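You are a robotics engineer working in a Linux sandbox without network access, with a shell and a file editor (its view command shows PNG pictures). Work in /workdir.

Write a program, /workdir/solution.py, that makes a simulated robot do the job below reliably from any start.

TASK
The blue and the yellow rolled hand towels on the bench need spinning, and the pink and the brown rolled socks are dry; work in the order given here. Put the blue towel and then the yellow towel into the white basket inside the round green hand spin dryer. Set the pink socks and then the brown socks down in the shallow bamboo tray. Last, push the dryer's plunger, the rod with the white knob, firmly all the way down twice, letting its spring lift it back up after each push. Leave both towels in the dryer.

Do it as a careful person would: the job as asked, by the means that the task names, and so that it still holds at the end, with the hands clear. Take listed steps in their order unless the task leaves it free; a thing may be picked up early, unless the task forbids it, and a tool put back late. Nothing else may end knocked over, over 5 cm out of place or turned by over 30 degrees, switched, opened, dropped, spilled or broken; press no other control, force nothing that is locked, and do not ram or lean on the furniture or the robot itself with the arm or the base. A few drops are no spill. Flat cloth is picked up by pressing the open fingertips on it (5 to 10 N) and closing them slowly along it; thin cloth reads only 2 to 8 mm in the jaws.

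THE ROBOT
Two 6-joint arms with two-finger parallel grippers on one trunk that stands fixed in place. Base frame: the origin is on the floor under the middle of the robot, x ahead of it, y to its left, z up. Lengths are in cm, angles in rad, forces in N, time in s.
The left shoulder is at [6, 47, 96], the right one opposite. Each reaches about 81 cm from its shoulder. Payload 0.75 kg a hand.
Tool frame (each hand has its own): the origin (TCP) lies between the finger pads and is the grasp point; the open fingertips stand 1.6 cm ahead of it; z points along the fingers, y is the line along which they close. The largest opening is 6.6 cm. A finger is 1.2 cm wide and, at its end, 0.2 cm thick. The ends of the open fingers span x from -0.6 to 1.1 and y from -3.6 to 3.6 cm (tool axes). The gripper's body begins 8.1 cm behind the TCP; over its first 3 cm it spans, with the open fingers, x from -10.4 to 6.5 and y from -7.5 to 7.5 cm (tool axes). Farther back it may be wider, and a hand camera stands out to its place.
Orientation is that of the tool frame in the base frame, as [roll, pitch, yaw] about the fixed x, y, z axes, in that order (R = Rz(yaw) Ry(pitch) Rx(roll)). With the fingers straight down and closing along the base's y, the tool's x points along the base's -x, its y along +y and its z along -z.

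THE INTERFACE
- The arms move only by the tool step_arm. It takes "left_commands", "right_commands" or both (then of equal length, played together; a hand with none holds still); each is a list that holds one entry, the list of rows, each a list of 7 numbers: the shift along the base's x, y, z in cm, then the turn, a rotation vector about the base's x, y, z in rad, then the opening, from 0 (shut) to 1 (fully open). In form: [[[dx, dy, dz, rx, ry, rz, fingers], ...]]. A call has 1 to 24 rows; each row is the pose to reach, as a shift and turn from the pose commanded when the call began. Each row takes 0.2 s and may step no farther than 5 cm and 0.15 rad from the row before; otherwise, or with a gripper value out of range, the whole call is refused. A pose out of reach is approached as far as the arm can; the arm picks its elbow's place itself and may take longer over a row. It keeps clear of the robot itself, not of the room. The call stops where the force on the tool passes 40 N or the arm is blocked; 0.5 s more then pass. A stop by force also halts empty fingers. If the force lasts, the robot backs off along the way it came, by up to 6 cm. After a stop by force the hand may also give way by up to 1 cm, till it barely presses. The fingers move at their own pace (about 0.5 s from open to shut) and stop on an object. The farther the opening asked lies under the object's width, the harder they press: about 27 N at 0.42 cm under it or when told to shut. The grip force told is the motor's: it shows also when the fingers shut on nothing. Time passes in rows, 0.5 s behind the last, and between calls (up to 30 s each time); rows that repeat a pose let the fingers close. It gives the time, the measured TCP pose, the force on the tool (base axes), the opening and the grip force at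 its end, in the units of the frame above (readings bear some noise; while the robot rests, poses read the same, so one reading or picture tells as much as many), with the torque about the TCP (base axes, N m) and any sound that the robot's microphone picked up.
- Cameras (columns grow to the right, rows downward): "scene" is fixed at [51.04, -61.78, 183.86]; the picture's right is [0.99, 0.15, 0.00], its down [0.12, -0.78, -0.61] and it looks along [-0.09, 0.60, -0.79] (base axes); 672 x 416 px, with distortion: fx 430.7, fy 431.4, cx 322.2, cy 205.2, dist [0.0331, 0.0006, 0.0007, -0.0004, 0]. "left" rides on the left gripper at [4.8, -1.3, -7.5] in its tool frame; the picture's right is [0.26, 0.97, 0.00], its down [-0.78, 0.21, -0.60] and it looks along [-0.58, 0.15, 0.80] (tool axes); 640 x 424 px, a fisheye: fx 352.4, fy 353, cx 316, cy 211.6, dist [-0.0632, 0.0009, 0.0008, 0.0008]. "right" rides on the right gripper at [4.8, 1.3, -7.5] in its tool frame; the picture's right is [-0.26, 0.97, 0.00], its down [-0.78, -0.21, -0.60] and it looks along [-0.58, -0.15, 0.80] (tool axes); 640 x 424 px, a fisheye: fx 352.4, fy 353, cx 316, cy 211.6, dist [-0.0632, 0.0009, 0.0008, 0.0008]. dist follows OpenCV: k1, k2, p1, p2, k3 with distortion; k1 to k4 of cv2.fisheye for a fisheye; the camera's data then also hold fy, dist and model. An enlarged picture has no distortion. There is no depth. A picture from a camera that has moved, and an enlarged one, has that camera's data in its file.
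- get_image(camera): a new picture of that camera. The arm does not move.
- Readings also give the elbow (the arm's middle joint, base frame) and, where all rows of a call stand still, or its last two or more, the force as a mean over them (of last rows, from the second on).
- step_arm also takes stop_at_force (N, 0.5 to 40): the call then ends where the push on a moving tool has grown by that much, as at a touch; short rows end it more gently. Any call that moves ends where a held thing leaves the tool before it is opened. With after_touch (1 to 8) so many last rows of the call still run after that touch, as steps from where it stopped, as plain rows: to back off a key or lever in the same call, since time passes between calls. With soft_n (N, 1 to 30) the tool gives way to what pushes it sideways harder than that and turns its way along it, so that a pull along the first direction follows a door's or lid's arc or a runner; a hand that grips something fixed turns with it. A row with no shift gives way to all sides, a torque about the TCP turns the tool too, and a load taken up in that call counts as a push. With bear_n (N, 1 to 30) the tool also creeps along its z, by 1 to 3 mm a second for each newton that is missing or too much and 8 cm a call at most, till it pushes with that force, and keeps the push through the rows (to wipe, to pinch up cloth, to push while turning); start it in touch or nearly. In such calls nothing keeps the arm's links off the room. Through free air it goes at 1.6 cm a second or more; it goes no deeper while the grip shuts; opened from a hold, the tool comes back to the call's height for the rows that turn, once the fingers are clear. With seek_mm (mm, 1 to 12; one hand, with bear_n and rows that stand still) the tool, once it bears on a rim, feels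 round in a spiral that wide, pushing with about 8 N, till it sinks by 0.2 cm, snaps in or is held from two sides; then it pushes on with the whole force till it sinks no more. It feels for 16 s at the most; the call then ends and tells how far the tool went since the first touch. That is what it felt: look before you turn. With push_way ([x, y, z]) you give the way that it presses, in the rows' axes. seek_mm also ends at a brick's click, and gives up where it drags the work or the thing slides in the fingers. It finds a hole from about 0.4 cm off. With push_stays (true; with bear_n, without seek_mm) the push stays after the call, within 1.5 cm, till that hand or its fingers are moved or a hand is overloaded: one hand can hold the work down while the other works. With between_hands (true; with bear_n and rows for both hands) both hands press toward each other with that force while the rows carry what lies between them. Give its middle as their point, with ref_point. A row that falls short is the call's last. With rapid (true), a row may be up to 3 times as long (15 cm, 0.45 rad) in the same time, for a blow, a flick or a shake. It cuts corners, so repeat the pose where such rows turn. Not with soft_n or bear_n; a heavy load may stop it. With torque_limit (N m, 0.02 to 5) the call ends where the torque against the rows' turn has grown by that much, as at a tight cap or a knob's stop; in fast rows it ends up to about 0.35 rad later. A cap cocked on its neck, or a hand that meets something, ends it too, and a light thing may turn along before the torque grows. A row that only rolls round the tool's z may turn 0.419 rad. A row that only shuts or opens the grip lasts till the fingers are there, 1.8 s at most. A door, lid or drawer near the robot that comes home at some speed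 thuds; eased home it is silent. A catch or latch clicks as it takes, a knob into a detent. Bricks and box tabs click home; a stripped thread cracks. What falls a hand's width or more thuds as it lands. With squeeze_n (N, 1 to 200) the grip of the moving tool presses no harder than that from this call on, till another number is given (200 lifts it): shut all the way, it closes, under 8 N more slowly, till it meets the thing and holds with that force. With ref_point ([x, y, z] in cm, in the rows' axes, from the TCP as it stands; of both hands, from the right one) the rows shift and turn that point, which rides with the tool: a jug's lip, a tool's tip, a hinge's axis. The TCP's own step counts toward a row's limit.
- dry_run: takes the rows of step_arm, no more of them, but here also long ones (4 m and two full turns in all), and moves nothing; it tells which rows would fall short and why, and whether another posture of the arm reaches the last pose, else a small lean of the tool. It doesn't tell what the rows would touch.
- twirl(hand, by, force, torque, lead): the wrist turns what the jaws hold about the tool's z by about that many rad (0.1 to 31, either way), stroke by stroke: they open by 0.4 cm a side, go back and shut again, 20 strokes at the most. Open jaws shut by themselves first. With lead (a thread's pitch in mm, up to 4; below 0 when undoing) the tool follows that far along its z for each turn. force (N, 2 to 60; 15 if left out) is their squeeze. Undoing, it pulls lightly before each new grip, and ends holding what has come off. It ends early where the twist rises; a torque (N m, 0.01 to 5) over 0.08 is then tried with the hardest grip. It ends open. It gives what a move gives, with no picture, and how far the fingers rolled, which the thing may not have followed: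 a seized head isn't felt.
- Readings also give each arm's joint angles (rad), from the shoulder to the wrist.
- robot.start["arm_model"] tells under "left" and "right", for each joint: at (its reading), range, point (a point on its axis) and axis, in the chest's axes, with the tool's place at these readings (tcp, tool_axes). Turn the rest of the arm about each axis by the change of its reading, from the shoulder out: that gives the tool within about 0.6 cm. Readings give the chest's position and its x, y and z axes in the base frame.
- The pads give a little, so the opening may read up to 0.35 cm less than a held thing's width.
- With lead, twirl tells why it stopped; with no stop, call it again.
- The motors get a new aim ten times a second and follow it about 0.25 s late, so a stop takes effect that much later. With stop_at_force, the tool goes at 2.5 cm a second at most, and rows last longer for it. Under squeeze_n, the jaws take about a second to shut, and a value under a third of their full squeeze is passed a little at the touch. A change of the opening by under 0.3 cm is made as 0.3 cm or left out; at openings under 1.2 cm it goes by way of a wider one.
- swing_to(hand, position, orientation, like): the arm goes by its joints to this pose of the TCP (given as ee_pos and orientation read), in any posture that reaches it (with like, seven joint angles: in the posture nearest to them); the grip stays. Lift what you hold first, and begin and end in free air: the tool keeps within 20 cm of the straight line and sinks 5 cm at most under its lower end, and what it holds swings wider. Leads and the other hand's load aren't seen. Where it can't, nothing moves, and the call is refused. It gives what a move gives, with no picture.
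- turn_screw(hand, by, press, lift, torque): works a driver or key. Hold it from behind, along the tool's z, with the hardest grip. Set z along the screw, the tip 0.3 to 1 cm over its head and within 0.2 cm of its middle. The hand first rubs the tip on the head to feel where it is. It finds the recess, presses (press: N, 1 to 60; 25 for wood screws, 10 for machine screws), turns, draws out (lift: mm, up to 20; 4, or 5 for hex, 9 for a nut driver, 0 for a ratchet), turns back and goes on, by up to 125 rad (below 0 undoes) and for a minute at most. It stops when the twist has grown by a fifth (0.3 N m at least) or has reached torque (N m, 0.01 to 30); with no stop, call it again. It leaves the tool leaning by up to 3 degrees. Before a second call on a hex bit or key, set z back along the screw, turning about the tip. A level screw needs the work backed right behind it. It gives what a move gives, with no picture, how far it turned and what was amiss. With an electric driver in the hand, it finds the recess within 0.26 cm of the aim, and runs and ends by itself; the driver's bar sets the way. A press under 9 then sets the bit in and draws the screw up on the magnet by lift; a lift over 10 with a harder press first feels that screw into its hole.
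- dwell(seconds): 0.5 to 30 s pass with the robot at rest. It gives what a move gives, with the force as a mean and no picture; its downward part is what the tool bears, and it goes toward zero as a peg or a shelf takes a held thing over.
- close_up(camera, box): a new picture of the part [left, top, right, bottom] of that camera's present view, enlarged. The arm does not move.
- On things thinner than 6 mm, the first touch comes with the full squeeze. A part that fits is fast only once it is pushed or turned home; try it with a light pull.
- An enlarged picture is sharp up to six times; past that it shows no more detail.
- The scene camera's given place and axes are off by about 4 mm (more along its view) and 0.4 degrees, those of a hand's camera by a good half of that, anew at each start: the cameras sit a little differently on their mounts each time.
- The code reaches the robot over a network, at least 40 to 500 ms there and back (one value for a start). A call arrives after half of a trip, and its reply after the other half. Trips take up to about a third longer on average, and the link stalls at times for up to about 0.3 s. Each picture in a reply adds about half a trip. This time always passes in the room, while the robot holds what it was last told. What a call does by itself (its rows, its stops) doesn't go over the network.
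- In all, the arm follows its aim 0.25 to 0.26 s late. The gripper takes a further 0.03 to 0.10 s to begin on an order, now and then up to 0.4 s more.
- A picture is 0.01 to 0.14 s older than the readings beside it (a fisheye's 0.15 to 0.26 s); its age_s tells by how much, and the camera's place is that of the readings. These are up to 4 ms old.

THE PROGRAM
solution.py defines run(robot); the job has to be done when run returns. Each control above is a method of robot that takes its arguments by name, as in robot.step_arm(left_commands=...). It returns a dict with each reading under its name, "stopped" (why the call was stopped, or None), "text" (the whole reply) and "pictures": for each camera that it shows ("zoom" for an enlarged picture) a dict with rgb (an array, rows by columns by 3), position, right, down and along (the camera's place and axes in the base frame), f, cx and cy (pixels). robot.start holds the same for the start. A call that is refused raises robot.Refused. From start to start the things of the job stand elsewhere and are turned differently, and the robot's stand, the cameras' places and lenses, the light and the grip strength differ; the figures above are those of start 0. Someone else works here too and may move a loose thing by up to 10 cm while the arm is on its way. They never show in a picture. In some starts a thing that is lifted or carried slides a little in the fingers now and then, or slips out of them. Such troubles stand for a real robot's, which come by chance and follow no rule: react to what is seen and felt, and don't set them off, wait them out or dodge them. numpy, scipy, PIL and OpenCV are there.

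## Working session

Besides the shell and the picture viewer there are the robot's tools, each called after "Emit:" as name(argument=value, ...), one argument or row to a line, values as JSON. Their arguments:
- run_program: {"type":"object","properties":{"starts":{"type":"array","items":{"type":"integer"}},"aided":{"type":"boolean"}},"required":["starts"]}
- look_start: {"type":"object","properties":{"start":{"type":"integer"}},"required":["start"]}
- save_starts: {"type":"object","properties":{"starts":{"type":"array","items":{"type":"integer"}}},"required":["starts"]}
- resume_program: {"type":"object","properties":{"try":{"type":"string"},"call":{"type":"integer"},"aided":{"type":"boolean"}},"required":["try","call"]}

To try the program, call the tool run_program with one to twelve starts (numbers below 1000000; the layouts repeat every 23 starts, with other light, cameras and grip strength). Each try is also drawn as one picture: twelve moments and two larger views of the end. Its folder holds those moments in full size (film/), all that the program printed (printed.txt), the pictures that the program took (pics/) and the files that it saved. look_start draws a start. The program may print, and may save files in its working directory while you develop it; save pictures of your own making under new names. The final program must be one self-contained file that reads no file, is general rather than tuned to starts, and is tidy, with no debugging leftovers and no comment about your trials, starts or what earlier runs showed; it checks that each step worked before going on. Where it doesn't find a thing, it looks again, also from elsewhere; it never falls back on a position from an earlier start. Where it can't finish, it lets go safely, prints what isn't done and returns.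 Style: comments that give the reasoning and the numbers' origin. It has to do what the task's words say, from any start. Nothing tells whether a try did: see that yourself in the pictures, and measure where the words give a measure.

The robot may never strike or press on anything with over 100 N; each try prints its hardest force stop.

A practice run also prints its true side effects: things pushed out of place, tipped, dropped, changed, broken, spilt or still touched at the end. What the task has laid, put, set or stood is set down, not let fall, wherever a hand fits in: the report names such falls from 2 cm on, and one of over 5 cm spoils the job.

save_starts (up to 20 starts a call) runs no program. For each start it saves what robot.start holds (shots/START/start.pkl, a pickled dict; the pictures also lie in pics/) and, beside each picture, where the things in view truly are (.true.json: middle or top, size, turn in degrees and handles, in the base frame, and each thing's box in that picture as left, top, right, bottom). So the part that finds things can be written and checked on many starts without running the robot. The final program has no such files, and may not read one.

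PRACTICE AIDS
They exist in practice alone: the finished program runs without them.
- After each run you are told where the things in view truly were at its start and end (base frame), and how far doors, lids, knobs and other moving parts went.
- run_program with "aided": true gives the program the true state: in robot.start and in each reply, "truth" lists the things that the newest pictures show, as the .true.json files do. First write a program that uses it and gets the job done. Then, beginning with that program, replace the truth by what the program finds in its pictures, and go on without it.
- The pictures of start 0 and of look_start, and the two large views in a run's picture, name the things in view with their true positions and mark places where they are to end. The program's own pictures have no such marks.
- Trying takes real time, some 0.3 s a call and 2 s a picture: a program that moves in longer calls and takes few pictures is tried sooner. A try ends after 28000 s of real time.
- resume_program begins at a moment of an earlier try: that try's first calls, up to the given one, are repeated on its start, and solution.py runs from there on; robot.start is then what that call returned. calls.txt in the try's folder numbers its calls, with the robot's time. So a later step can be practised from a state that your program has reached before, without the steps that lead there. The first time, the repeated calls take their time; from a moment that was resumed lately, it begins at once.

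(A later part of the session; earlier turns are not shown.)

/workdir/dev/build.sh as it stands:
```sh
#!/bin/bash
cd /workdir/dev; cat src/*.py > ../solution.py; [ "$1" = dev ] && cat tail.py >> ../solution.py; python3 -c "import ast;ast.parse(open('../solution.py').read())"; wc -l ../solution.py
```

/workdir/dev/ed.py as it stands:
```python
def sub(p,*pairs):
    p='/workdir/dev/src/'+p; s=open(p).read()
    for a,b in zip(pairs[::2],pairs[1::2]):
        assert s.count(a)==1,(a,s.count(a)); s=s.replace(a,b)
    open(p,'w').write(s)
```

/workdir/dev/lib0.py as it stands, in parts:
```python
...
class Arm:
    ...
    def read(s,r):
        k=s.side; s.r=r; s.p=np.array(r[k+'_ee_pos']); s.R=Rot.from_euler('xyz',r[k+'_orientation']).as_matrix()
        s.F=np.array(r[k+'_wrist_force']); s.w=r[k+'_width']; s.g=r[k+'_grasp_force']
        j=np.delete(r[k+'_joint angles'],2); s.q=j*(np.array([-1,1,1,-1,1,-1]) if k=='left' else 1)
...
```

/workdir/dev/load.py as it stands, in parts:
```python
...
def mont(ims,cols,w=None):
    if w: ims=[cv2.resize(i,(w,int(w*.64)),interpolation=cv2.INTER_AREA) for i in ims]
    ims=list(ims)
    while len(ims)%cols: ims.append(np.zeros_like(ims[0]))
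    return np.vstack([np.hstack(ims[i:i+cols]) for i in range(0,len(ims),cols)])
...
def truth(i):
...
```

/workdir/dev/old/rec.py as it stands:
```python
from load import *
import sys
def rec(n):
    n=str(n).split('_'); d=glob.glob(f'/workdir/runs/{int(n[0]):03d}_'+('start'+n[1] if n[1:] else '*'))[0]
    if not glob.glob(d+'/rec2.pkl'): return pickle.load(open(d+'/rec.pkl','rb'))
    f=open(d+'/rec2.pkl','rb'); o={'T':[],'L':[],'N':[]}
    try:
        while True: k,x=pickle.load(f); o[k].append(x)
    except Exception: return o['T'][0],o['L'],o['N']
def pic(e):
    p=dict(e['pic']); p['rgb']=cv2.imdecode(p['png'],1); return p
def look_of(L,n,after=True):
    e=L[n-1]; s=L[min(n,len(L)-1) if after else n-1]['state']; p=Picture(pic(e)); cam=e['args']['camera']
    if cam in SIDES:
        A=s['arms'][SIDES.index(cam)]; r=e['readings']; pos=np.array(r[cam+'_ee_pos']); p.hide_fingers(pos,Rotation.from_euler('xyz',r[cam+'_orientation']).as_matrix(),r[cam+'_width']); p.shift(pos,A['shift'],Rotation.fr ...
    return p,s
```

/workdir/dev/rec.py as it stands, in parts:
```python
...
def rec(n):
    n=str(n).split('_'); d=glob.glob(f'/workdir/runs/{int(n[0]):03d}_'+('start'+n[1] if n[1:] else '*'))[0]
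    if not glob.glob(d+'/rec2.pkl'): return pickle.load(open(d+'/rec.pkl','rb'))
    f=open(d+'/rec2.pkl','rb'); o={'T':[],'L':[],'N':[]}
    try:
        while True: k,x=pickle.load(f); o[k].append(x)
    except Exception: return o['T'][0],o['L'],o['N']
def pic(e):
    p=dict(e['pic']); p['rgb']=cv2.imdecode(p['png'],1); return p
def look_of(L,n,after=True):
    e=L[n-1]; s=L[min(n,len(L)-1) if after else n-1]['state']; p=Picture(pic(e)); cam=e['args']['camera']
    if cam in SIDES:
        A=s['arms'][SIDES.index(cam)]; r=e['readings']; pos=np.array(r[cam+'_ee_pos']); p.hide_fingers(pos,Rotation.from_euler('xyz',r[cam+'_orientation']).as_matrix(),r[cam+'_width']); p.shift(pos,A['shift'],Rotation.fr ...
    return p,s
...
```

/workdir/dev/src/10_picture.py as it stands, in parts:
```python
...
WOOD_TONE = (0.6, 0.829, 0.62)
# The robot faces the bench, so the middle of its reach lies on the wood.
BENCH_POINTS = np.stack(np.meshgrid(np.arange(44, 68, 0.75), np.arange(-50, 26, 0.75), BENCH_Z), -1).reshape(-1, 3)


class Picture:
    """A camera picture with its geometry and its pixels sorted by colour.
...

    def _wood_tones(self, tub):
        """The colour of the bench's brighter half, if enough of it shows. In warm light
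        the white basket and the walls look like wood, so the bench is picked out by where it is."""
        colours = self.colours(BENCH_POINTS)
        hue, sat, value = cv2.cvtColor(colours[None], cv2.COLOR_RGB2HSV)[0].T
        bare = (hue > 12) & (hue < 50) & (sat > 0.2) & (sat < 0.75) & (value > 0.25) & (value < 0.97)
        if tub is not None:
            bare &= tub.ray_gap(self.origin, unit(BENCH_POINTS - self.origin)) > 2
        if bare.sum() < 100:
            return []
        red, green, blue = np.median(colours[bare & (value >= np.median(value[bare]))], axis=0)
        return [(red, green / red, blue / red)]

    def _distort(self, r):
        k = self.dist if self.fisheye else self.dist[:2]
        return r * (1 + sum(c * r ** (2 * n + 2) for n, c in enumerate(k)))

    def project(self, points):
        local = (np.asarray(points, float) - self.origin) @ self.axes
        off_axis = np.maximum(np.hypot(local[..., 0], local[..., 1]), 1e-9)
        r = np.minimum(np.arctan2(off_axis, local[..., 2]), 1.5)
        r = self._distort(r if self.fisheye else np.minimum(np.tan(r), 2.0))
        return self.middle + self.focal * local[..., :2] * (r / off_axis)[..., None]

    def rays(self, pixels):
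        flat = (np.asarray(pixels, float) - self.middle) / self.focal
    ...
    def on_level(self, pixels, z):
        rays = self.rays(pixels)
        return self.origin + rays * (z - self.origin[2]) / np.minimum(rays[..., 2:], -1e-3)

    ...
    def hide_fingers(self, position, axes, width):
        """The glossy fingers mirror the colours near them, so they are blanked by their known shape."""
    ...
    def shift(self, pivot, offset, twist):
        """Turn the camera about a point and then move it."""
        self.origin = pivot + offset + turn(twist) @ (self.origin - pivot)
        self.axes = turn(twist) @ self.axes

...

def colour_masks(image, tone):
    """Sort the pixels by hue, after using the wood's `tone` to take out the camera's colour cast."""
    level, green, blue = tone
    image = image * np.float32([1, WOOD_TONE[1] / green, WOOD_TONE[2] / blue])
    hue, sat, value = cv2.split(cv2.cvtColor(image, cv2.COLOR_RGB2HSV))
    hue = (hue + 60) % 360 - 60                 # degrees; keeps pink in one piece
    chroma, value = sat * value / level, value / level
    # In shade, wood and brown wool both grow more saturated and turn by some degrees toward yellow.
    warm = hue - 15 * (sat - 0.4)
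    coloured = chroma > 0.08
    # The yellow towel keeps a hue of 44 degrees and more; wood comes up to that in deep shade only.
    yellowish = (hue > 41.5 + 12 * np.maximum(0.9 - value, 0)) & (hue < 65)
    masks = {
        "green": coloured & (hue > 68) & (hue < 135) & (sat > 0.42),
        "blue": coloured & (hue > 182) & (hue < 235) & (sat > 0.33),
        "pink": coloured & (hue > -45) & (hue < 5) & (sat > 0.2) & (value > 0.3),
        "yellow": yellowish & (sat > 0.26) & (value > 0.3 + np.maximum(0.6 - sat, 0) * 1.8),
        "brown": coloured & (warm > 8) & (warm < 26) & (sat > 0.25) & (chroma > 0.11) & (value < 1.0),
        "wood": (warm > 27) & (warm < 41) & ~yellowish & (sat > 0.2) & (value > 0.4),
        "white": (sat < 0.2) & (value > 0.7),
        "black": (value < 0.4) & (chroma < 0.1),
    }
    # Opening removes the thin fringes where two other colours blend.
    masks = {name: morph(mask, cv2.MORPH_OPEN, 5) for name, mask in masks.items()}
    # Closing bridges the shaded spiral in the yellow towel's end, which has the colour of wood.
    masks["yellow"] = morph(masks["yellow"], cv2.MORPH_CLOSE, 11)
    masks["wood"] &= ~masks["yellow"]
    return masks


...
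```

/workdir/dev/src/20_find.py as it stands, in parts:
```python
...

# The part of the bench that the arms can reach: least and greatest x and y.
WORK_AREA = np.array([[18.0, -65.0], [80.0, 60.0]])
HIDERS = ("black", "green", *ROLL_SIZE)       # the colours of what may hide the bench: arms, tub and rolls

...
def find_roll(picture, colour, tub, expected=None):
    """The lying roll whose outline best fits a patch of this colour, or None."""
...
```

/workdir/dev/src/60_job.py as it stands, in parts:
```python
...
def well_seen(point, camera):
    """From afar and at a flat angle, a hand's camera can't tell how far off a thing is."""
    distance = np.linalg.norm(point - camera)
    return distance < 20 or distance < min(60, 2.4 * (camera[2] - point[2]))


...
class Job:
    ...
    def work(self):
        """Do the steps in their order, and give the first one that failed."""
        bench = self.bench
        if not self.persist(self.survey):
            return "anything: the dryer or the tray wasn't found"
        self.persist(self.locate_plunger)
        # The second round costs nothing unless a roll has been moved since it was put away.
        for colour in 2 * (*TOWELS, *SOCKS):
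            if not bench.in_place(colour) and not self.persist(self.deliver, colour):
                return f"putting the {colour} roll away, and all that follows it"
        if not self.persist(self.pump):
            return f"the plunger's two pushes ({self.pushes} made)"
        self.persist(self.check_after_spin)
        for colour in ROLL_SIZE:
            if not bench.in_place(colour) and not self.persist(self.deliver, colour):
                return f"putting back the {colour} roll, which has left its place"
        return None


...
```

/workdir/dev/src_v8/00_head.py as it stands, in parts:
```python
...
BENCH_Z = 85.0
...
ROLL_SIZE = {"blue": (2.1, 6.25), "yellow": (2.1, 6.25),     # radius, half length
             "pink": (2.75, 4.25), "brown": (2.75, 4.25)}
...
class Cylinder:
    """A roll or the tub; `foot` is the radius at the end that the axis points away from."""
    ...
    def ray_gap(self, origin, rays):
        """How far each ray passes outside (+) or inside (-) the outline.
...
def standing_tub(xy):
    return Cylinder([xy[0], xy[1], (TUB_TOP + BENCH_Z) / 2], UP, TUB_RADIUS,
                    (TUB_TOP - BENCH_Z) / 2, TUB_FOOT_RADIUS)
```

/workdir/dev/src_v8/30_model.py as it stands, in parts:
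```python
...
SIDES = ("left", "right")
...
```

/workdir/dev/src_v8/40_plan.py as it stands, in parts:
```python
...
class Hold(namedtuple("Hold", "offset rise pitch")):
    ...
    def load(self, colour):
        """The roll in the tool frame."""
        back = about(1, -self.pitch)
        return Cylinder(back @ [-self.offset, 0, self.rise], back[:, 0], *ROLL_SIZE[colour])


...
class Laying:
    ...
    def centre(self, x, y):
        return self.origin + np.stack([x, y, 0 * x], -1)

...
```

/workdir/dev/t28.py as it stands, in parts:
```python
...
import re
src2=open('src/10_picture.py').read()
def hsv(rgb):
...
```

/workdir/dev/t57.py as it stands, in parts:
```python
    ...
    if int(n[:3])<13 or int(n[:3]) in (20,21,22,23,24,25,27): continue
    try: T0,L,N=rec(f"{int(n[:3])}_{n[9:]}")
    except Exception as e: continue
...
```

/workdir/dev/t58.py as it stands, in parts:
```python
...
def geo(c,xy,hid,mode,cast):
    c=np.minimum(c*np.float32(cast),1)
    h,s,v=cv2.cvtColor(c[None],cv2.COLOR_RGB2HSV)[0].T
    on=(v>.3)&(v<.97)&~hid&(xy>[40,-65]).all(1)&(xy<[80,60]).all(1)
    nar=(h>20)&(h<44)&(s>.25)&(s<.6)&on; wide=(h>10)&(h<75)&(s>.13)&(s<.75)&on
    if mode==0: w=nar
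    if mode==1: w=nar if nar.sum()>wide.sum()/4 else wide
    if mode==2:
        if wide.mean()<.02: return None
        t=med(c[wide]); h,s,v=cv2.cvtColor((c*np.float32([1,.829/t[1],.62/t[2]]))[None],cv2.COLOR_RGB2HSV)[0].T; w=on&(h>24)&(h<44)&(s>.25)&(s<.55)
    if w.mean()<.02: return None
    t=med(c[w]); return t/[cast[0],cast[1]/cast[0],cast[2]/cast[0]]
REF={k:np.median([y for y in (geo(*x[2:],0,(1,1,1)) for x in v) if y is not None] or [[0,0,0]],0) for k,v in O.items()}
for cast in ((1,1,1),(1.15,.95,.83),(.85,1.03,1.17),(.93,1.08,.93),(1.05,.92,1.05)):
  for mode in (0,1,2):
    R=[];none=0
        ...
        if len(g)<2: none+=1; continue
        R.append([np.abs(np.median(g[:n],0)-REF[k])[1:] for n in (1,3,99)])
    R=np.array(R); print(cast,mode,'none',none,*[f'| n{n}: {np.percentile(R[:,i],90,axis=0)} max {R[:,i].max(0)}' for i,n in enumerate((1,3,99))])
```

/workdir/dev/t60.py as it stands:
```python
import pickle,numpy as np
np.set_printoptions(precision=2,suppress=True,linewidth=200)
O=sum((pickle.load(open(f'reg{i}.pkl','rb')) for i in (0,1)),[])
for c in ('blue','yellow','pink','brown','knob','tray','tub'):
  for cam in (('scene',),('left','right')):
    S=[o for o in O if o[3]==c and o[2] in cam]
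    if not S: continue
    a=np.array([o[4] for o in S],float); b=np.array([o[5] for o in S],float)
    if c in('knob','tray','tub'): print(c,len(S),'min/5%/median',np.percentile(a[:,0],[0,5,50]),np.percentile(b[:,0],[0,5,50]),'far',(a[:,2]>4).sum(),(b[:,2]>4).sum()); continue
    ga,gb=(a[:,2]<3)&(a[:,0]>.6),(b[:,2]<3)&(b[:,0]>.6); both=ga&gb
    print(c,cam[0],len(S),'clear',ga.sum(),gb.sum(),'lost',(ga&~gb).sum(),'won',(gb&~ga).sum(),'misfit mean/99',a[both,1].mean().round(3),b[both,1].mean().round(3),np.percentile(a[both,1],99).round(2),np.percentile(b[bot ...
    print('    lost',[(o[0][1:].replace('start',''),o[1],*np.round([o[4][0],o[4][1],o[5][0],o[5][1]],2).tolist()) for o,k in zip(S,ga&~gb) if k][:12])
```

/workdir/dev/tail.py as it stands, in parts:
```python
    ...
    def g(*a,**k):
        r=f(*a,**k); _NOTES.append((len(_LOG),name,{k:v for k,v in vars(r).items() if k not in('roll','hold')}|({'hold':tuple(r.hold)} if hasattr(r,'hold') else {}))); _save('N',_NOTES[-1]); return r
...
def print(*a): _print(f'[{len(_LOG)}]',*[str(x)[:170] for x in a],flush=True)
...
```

```bash
cd /workdir/dev; python3 - <<'E'
s=open('t58.py').read()
s=s.replace('''    if mode==2:
        if wide.mean()<.02: return None
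''','''    if mode>=2:
        if mode==3 and nar.sum()>wide.sum()/4: wide=nar
        if wide.mean()<.02: return None
''').replace('for mode in (0,1,2)','for mode in (2,3)').replace("    R=np.array(R);","    R=np.array(R);").replace("        R.append([","        if cast==(1,1,1) and np.abs(g[0]-REF[k])[1]>.03: print(k,g[:3],REF[k])\n        R.append([")
open('t58.py','w').write(s)
E
python3 t58.py
```

```text
('028_start120', 'left') [[0.687 0.945 0.817]
 [0.791 0.838 0.604]
 [0.706 0.849 0.609]] [0.763 0.843 0.612]
(1, 1, 1) 2 none 0 | n1: [0.016 0.047] max [0.101 0.205] | n3: [0.012 0.047] max [0.037 0.101] | n99: [0.004 0.008] max [0.016 0.038]
(1, 1, 1) 3 none 0 | n1: [0.013 0.043] max [0.025 0.093] | n3: [0.01  0.039] max [0.024 0.085] | n99: [0.003 0.005] max [0.015 0.022]
(1.15, 0.95, 0.83) 2 none 0 | n1: [0.019 0.062] max [0.18  0.461] | n3: [0.011 0.043] max [0.048 0.089] | n99: [0.009 0.024] max [0.043 0.069]
(1.15, 0.95, 0.83) 3 none 0 | n1: [0.018 0.064] max [0.106 0.208] | n3: [0.013 0.04 ] max [0.042 0.089] | n99: [0.01  0.024] max [0.047 0.089]
(0.85, 1.03, 1.17) 2 none 1 | n1: [0.009 0.036] max [0.029 0.094] | n3: [0.013 0.055] max [0.032 0.126] | n99: [0.005 0.018] max [0.01  0.056]
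(0.85, 1.03, 1.17) 3 none 1 | n1: [0.009 0.036] max [0.029 0.094] | n3: [0.013 0.055] max [0.032 0.126] | n99: [0.005 0.018] max [0.014 0.058]
(0.93, 1.08, 0.93) 2 none 0 | n1: [0.013 0.045] max [0.025 0.103] | n3: [0.011 0.046] max [0.024 0.1  ] | n99: [0.003 0.008] max [0.016 0.038]
(0.93, 1.08, 0.93) 3 none 0 | n1: [0.013 0.045] max [0.025 0.103] | n3: [0.011 0.046] max [0.024 0.1  ] | n99: [0.003 0.008] max [0.016 0.038]
(1.05, 0.92, 1.05) 2 none 0 | n1: [0.011 0.039] max [0.025 0.093] | n3: [0.012 0.047] max [0.025 0.101] | n99: [0.003 0.008] max [0.014 0.04 ]
(1.05, 0.92, 1.05) 3 none 0 | n1: [0.012 0.043] max [0.024 0.093] | n3: [0.014 0.056] max [0.043 0.1  ] | n99: [0.007 0.028] max [0.018 0.073]
```

```bash
cd /workdir/dev; cat > e.py <<'E'
from ed import sub
s=open('src/10_picture.py').read()
a=s.index('    def _wood_tones'); b=s.index('    def _distort')
s=s[:a]+'''    def _wood_tones(self, tub):
        """A list with the wood's colour, or an empty one if too little wood shows.

        In warm light the white basket, the floor and the walls look like wood, so only pixels on the bench count.
        The second pass sorts them with the first one's colour cast taken out.
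        """
        pixels = np.mgrid[:self.size[0]:10, :self.size[1]:10].reshape(2, -1).T
        colours, places = self.smooth[pixels[:, 1], pixels[:, 0]], self.on_level(pixels, BENCH_Z)[:, :2]
        usable = ((places > ON_BENCH[0]) & (places < ON_BENCH[1])).all(1) & (np.abs(colours.max(1) - 0.64) < 0.33)
        if tub is not None:
            usable &= tub.ray_gap(self.origin, self.rays(pixels)) > 2
        tone = WOOD_TONE
        for _ in range(2):
            hue, sat, _ = neutral_hsv(colours[None], tone)
            likely = (usable & (hue > 22) & (hue < 44) & (sat > 0.25) & (sat < 0.58))[0]
            # This is the range of the wood's colour if a camera's channels are off by a fifth.
            possible = (usable & (hue > 10) & (hue < 75) & (sat > 0.13) & (sat < 0.75))[0]
            wood = likely if likely.sum() > possible.sum() / 4 else possible
            if wood.mean() < 0.02:
                return []
            red, green, blue = np.median(colours[wood], axis=0)
            tone = red, green / red, blue / red
        return [tone]

'''+s[b:]
open('src/10_picture.py','w').write(s)
sub('10_picture.py',
'''# The robot faces the bench, so the middle of its reach lies on the wood.
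BENCH_POINTS = np.stack(np.meshgrid(np.arange(44, 68, 0.75), np.arange(-50, 26, 0.75), BENCH_Z), -1).reshape(-1, 3)
''','''# The part of the bench's level that the arms can reach, as least and greatest x and y.
# The robot faces the bench, so the farther two thirds of this are over the wood.
WORK_AREA = np.array([[18.0, -65.0], [80.0, 60.0]])
ON_BENCH = np.maximum(WORK_AREA, [40.0, -np.inf])
''',
'''        usable = ((places > ON_BENCH[0]) & (places < ON_BENCH[1])).all(1) & (np.abs(colours.max(1) - 0.64) < 0.33)
''','''        usable = ((places > ON_BENCH[0]) & (places < ON_BENCH[1])).all(1)
        usable &= (colours.max(1) > 0.3) & (colours.max(1) < 0.97)      # neither grainy nor clipped
''',
'''def colour_masks(image, tone):
    """Sort the pixels by hue, after using the wood's `tone` to take out the camera's colour cast."""
    level, green, blue = tone
    image = image * np.float32([1, WOOD_TONE[1] / green, WOOD_TONE[2] / blue])
    hue, sat, value = cv2.split(cv2.cvtColor(image, cv2.COLOR_RGB2HSV))
    hue = (hue + 60) % 360 - 60                 # degrees; keeps pink in one piece
    chroma, value = sat * value / level, value / level
''','''def neutral_hsv(image, tone):
    """Hue, saturation and value with the camera's colour cast taken out, given the `tone` that it shows the wood in.
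    The hue is in degrees from -60 on, which keeps pink in one piece; the wood has a value of 1."""
    level, green, blue = tone
    gains = np.float32([1, WOOD_TONE[1] / green, WOOD_TONE[2] / blue])
    hue, sat, value = cv2.split(cv2.cvtColor(image * gains, cv2.COLOR_RGB2HSV))
    return (hue + 60) % 360 - 60, sat, value / level


def colour_masks(image, tone):
    """Sort the pixels by colour."""
    hue, sat, value = neutral_hsv(image, tone)
    chroma = sat * value
''')
sub('20_find.py','''# The part of the bench that the arms can reach: least and greatest x and y.
WORK_AREA = np.array([[18.0, -65.0], [80.0, 60.0]])
''','')
E
python3 e.py; python3 unused.py; export OMP_NUM_THREADS=1 OPENBLAS_NUM_THREADS=1; time (python3 t59.py 0 2 & python3 t59.py 1 2; wait); python3 t60.py
```

```text
unused ['_', '__init__', 'run']
Still running in the background as job /tmp/bash_jobs.1000/18c58ea69b71 (pid 3098).
```

```bash
cat /tmp/bash_jobs.1000/18c58ea69b71/std*; cd /workdir/dev;  python3 - <<'E'
import pickle
O=sum((pickle.load(open(f'/workdir/dev/reg{i}.pkl','rb')) for i in (0,1)),[])
print([(o[0][1:],o[1],round(float(o[4][0]),2),round(float(o[5][0]),2)) for o in O if o[3]=='knob' and o[5][0]<.9])
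print([(o[0][1:],o[1],o[2],o[3],[round(float(x),2) for x in o[4]],[round(float(x),2) for x in o[5]]) for o in O if o[3] in('blue','yellow','pink') and 4<o[5][2]<99 and o[5][0]>.6 and not(4<o[4][2]<99 and o[4][0]>.6)])
E
```

```text
real	12m43.771s
user	24m46.608s
sys	0m2.798s
unused ['_', '__init__', 'run']
blue scene 1208 clear 475 474 lost 2 won 1 misfit mean/99 0.047 0.046 0.11 0.11 false 3 3
    lost [('16_71', 3, 0.6, 0.07, 0.6, 0.09), ('18_83', 23, 0.61, 0.11, 0.6, 0.1)]
blue left 745 clear 453 459 lost 0 won 6 misfit mean/99 0.022 0.022 0.11 0.14 false 0 5
    lost []
yellow scene 1157 clear 727 735 lost 2 won 10 misfit mean/99 0.031 0.032 0.09 0.1 false 1 1
    lost [('16_71', 89, 0.68, 0.1, 0.62, 0.08), ('18_88', 134, 0.62, 0.09, 0.6, 0.1)]
yellow left 892 clear 589 588 lost 3 won 2 misfit mean/99 0.026 0.026 0.18 0.2 false 5 3
    lost [('26_92', 115, 0.61, 0.03, 0.57, 0.04), ('28_119', 141, 0.66, 0.09, 0.6, 0.04), ('17_85', 70, 0.96, 0.59, 0.95, 0.62)]
pink scene 1333 clear 1198 1198 lost 1 won 1 misfit mean/99 0.02 0.021 0.1 0.12 false 0 0
    lost [('15_66', 81, 0.6, 0.12, 0.59, 0.09)]
pink left 847 clear 487 486 lost 2 won 1 misfit mean/99 0.026 0.028 0.15 0.14 false 12 15
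    lost [('17_88', 45, 0.6, 0.0, 0.6, 0.01), ('16_70', 102, 0.6, 0.01, 0.6, 0.01)]
brown scene 1332 clear 1222 1228 lost 0 won 6 misfit mean/99 0.037 0.035 0.27 0.24 false 0 0
    lost []
brown left 517 clear 351 350 lost 2 won 1 misfit mean/99 0.056 0.056 0.36 0.36 false 0 0
    lost [('14_24', 77, 0.68, 0.01, 0.59, 0.05), ('18_83', 46, 0.68, 0.09, 0.58, 0.46)]
knob 218 min/5%/median [0.01 0.31 0.99] [0.29 0.95 0.99] far 0 0
tray 70 min/5%/median [1.37 3.45 6.57] [1.37 3.45 6.57] far 1 1
tub 70 min/5%/median [0.53 0.57 0.76] [0.5  0.57 0.75] far 0 0
[('16_start76', 113, 0.23, 0.31), ('16_start76', 119, 0.27, 0.29), ('16_start76', 125, 0.32, 0.32), ('16_start76', 131, 0.29, 0.31), ('16_start76', 137, 0.33, 0.33), ('16_start76', 143, 0.31, 0.31), ('16_start76', 149, 0.3, 0.3), ('26_start80', 122, 0.89, 0.89)]
[('26_start92', 48, 'right', 'pink', [0.59, 0.29, 26.12], [0.69, 0.16, 26.51]), ('26_start92', 66, 'right', 'pink', [0.54, 0.42, 23.02], [0.64, 0.37, 26.25]), ('28_start119', 147, 'right', 'blue', [0.46, 0.12, 8.29], [0.74, 0.08, 9.68]), ('28_start119', 155, 'right', 'blue', [0.0, 9.0, 99.0], [0.64, 0.08, 11.57]), ('28_start119', 161, 'right', 'blue', [0.0, 9.0, 99.0], [0.66, 0.07, 11.19]), ('28_start119', 167, 'right', 'blue', [0.0, 9.0, 99.0], [0.66, 0.08, 11.19]), ('28_start119', 173, 'right', 'blue', [0.0, 9.0, 99.0], [0.65, 0.07, 11.25]), ('15_start54', 100, 'left', 'pink', [0.58, 0.11, 28.32], [0.61, 0.11, 27.78]), ('17_start83', 115, 'scene', 'blue', [0.58, 0.07, 5.61], [0.6, 0.07, 5.54]), ('18_start86', 163, 'scene', 'yellow', [0.59, 0.07, 11.78], [0.6, 0.07, 11.8])]
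```

```bash
cd /workdir/dev; cat > t62.py <<'E'
from rec import *
O=sum((pickle.load(open(f'/workdir/dev/reg{i}.pkl','rb')) for i in (0,1)),[])
F=[o for o in O if o[3] in ROLL_SIZE and 14<o[5][2]<99]
print(len(F),'of',len(O)); ims=[]
import itertools
for n,g in itertools.groupby(sorted(F,key=lambda o:o[0]),key=lambda o:o[0]):
    g=list(g); T0,L,N=rec(f"{int(n[:3])}_{n[9:]}"); tones={k:[] for k in ('scene','left','right')}
    for e in L[:max(o[1] for o in g)]:
        if 'pic' not in e: continue
        cam=e['args']['camera']; a=e['state']; p=Picture(pic(e),tones[cam],None if a['tub'] is None else standing_tub(a['tub'])); s=L[e['n']]['state']
        for o in g:
            if o[1]!=e['n']: continue
            if cam in SIDES and not hasattr(p,'done'):
                A=s['arms'][SIDES.index(cam)]; r=e['readings']; pos=np.array(r[cam+'_ee_pos']); p.hide_fingers(pos,Rotation.from_euler('xyz',r[cam+'_orientation']).as_matrix(),r[cam+'_width']); p.shift(pos,A['shift'],Rotation.from_matrix(A['twist']).as_rotvec()); p.done=1
            f=find_roll(p,o[3],standing_tub(s['tub']),Cylinder(*s['rolls'][o[3]],*ROLL_SIZE[o[3]]))
            ok=cam=='scene' or well_seen(f.roll.centre,p.origin)
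            if f.share>.55: print(n,o[1],cam,o[3],f'share {f.share:.2f} misfit {f.misfit:.2f}',f.roll.centre[:2],'behind tub by',round(f.roll.centre[0]-s['tub'][0]),'WELL' if ok else '')
            if ok and f.share>.6:
                im=p.rgb[...,::-1].copy(); cv2.circle(im,tuple(p.project(f.roll.centre).astype(int)),25,(0,0,255),2); ims.append(im)
cv2.imwrite('a.png',mont(ims[:6],3,560))
E
python3 t62.py; python3 -c "
from load import *
print([(i,round(max(truth(i)[c].centre[0] for c in ROLL_SIZE)-truth(i)['tub'].centre[0]),round(truth(i)['tray'][0]-truth(i)['tub'].centre[0])) for i in range(23)])"
```

```text
31 of 8389
014_start21 115 left yellow share 0.77 misfit 0.39 [ 72.58 -61.61] behind tub by 41 
014_start22 64 right pink share 0.85 misfit 0.62 [64.85 43.72] behind tub by 15 
014_start24 54 right pink share 0.70 misfit 0.50 [64.87 41.62] behind tub by 14 
014_start24 61 right pink share 0.87 misfit 0.58 [65.09 55.62] behind tub by 15 
015_start54 100 left pink share 0.61 misfit 0.11 [54.14 54.9 ] behind tub by 14 
016_start75 54 right pink share 0.86 misfit 0.07 [55.08 40.26] behind tub by 15 
017_start84 44 right pink share 0.67 misfit 0.12 [56.84 26.54] behind tub by 16 
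018_start79 55 right pink share 0.56 misfit 0.13 [72.65 34.91] behind tub by 20 
026_start92 48 right pink share 0.69 misfit 0.16 [63.45 47.58] behind tub by 9 
026_start92 66 right pink share 0.64 misfit 0.37 [62.71 47.63] behind tub by 8 
026_start92 104 right pink share 0.73 misfit 0.15 [64.31 50.77] behind tub by 10 
028_start102 76 right pink share 0.78 misfit 0.12 [71.34 38.58] behind tub by 19 
028_start120 79 right pink share 0.86 misfit 0.09 [60.04 32.49] behind tub by 15 
028_start120 86 right pink share 0.62 misfit 0.12 [57.16 40.54] behind tub by 12 
[(0, 4, 12), (1, 9, 12), (2, 21, 12), (3, 14, 15), (4, 19, 12), (5, 20, 12), (6, 11, 12), (7, 12, 12), (8, 12, 12), (9, 14, 12), (10, 9, 14), (11, 24, 12), (12, 18, 12), (13, 23, 12), (14, 9, 12), (15, 18, 12), (16, 7, 12), (17, 19, 14), (18, 4, 12), (19, 15, 12), (20, 25, 14), (21, 27, 15), (22, 16, 12)]Traceback (most recent call last):
  File "/workdir/dev/t62.py", line 20, in <module>
    cv2.imwrite('a.png',mont(ims[:6],3,560))
                        ~~~~^^^^^^^^^^^^^^^
  File "/workdir/dev/load.py", line 16, in mont
    return np.vstack([np.hstack(ims[i:i+cols]) for i in range(0,len(ims),cols)])
           ~~~~~~~~~^^^^^^^^^^^^^^^^^^^^^^^^^^^^^^^^^^^^^^^^^^^^^^^^^^^^^^^^^^^^
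    return _nx.concatenate(arrs, 0, dtype=dtype, casting=casting)
           ~~~~~~~~~~~~~~~^^^^^^^^^^^^^^^^^^^^^^^^^^^^^^^^^^^^^^^
ValueError: need at least one array to concatenate
```

View /workdir/dev/a.png

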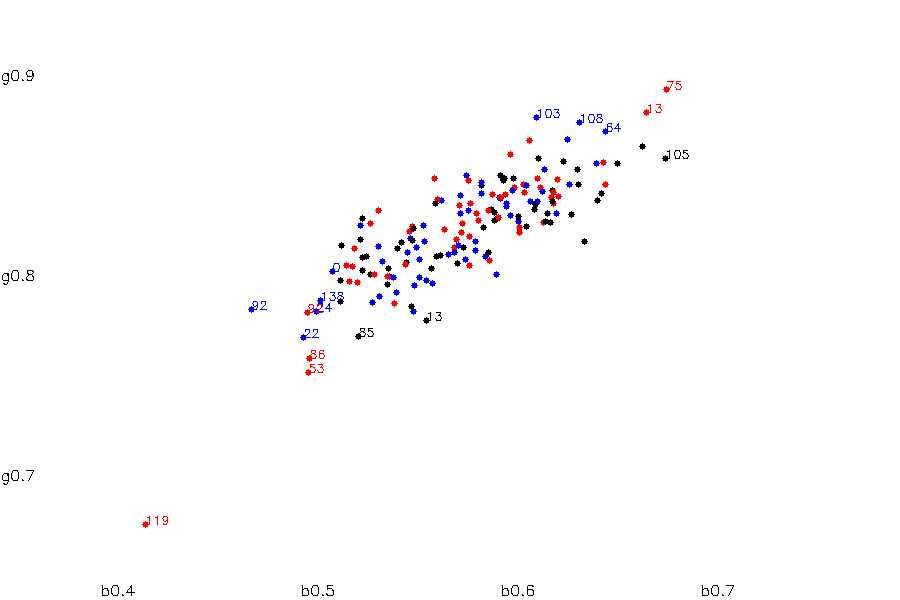

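```bash
cd /workdir/dev; cat > e.py <<'E'
from ed import sub
sub('60_job.py','''f"the plunger's two pushes ({self.pushes} made)"''','''f"pushing the plunger twice and seeing it rise again (pushes made: {self.pushes})"''')
E
python3 e.py; ./build.sh dev; awk 'length>120{print FILENAME":"FNR": "length}' src/*.py
```

```text
1836 ../solution.py
```

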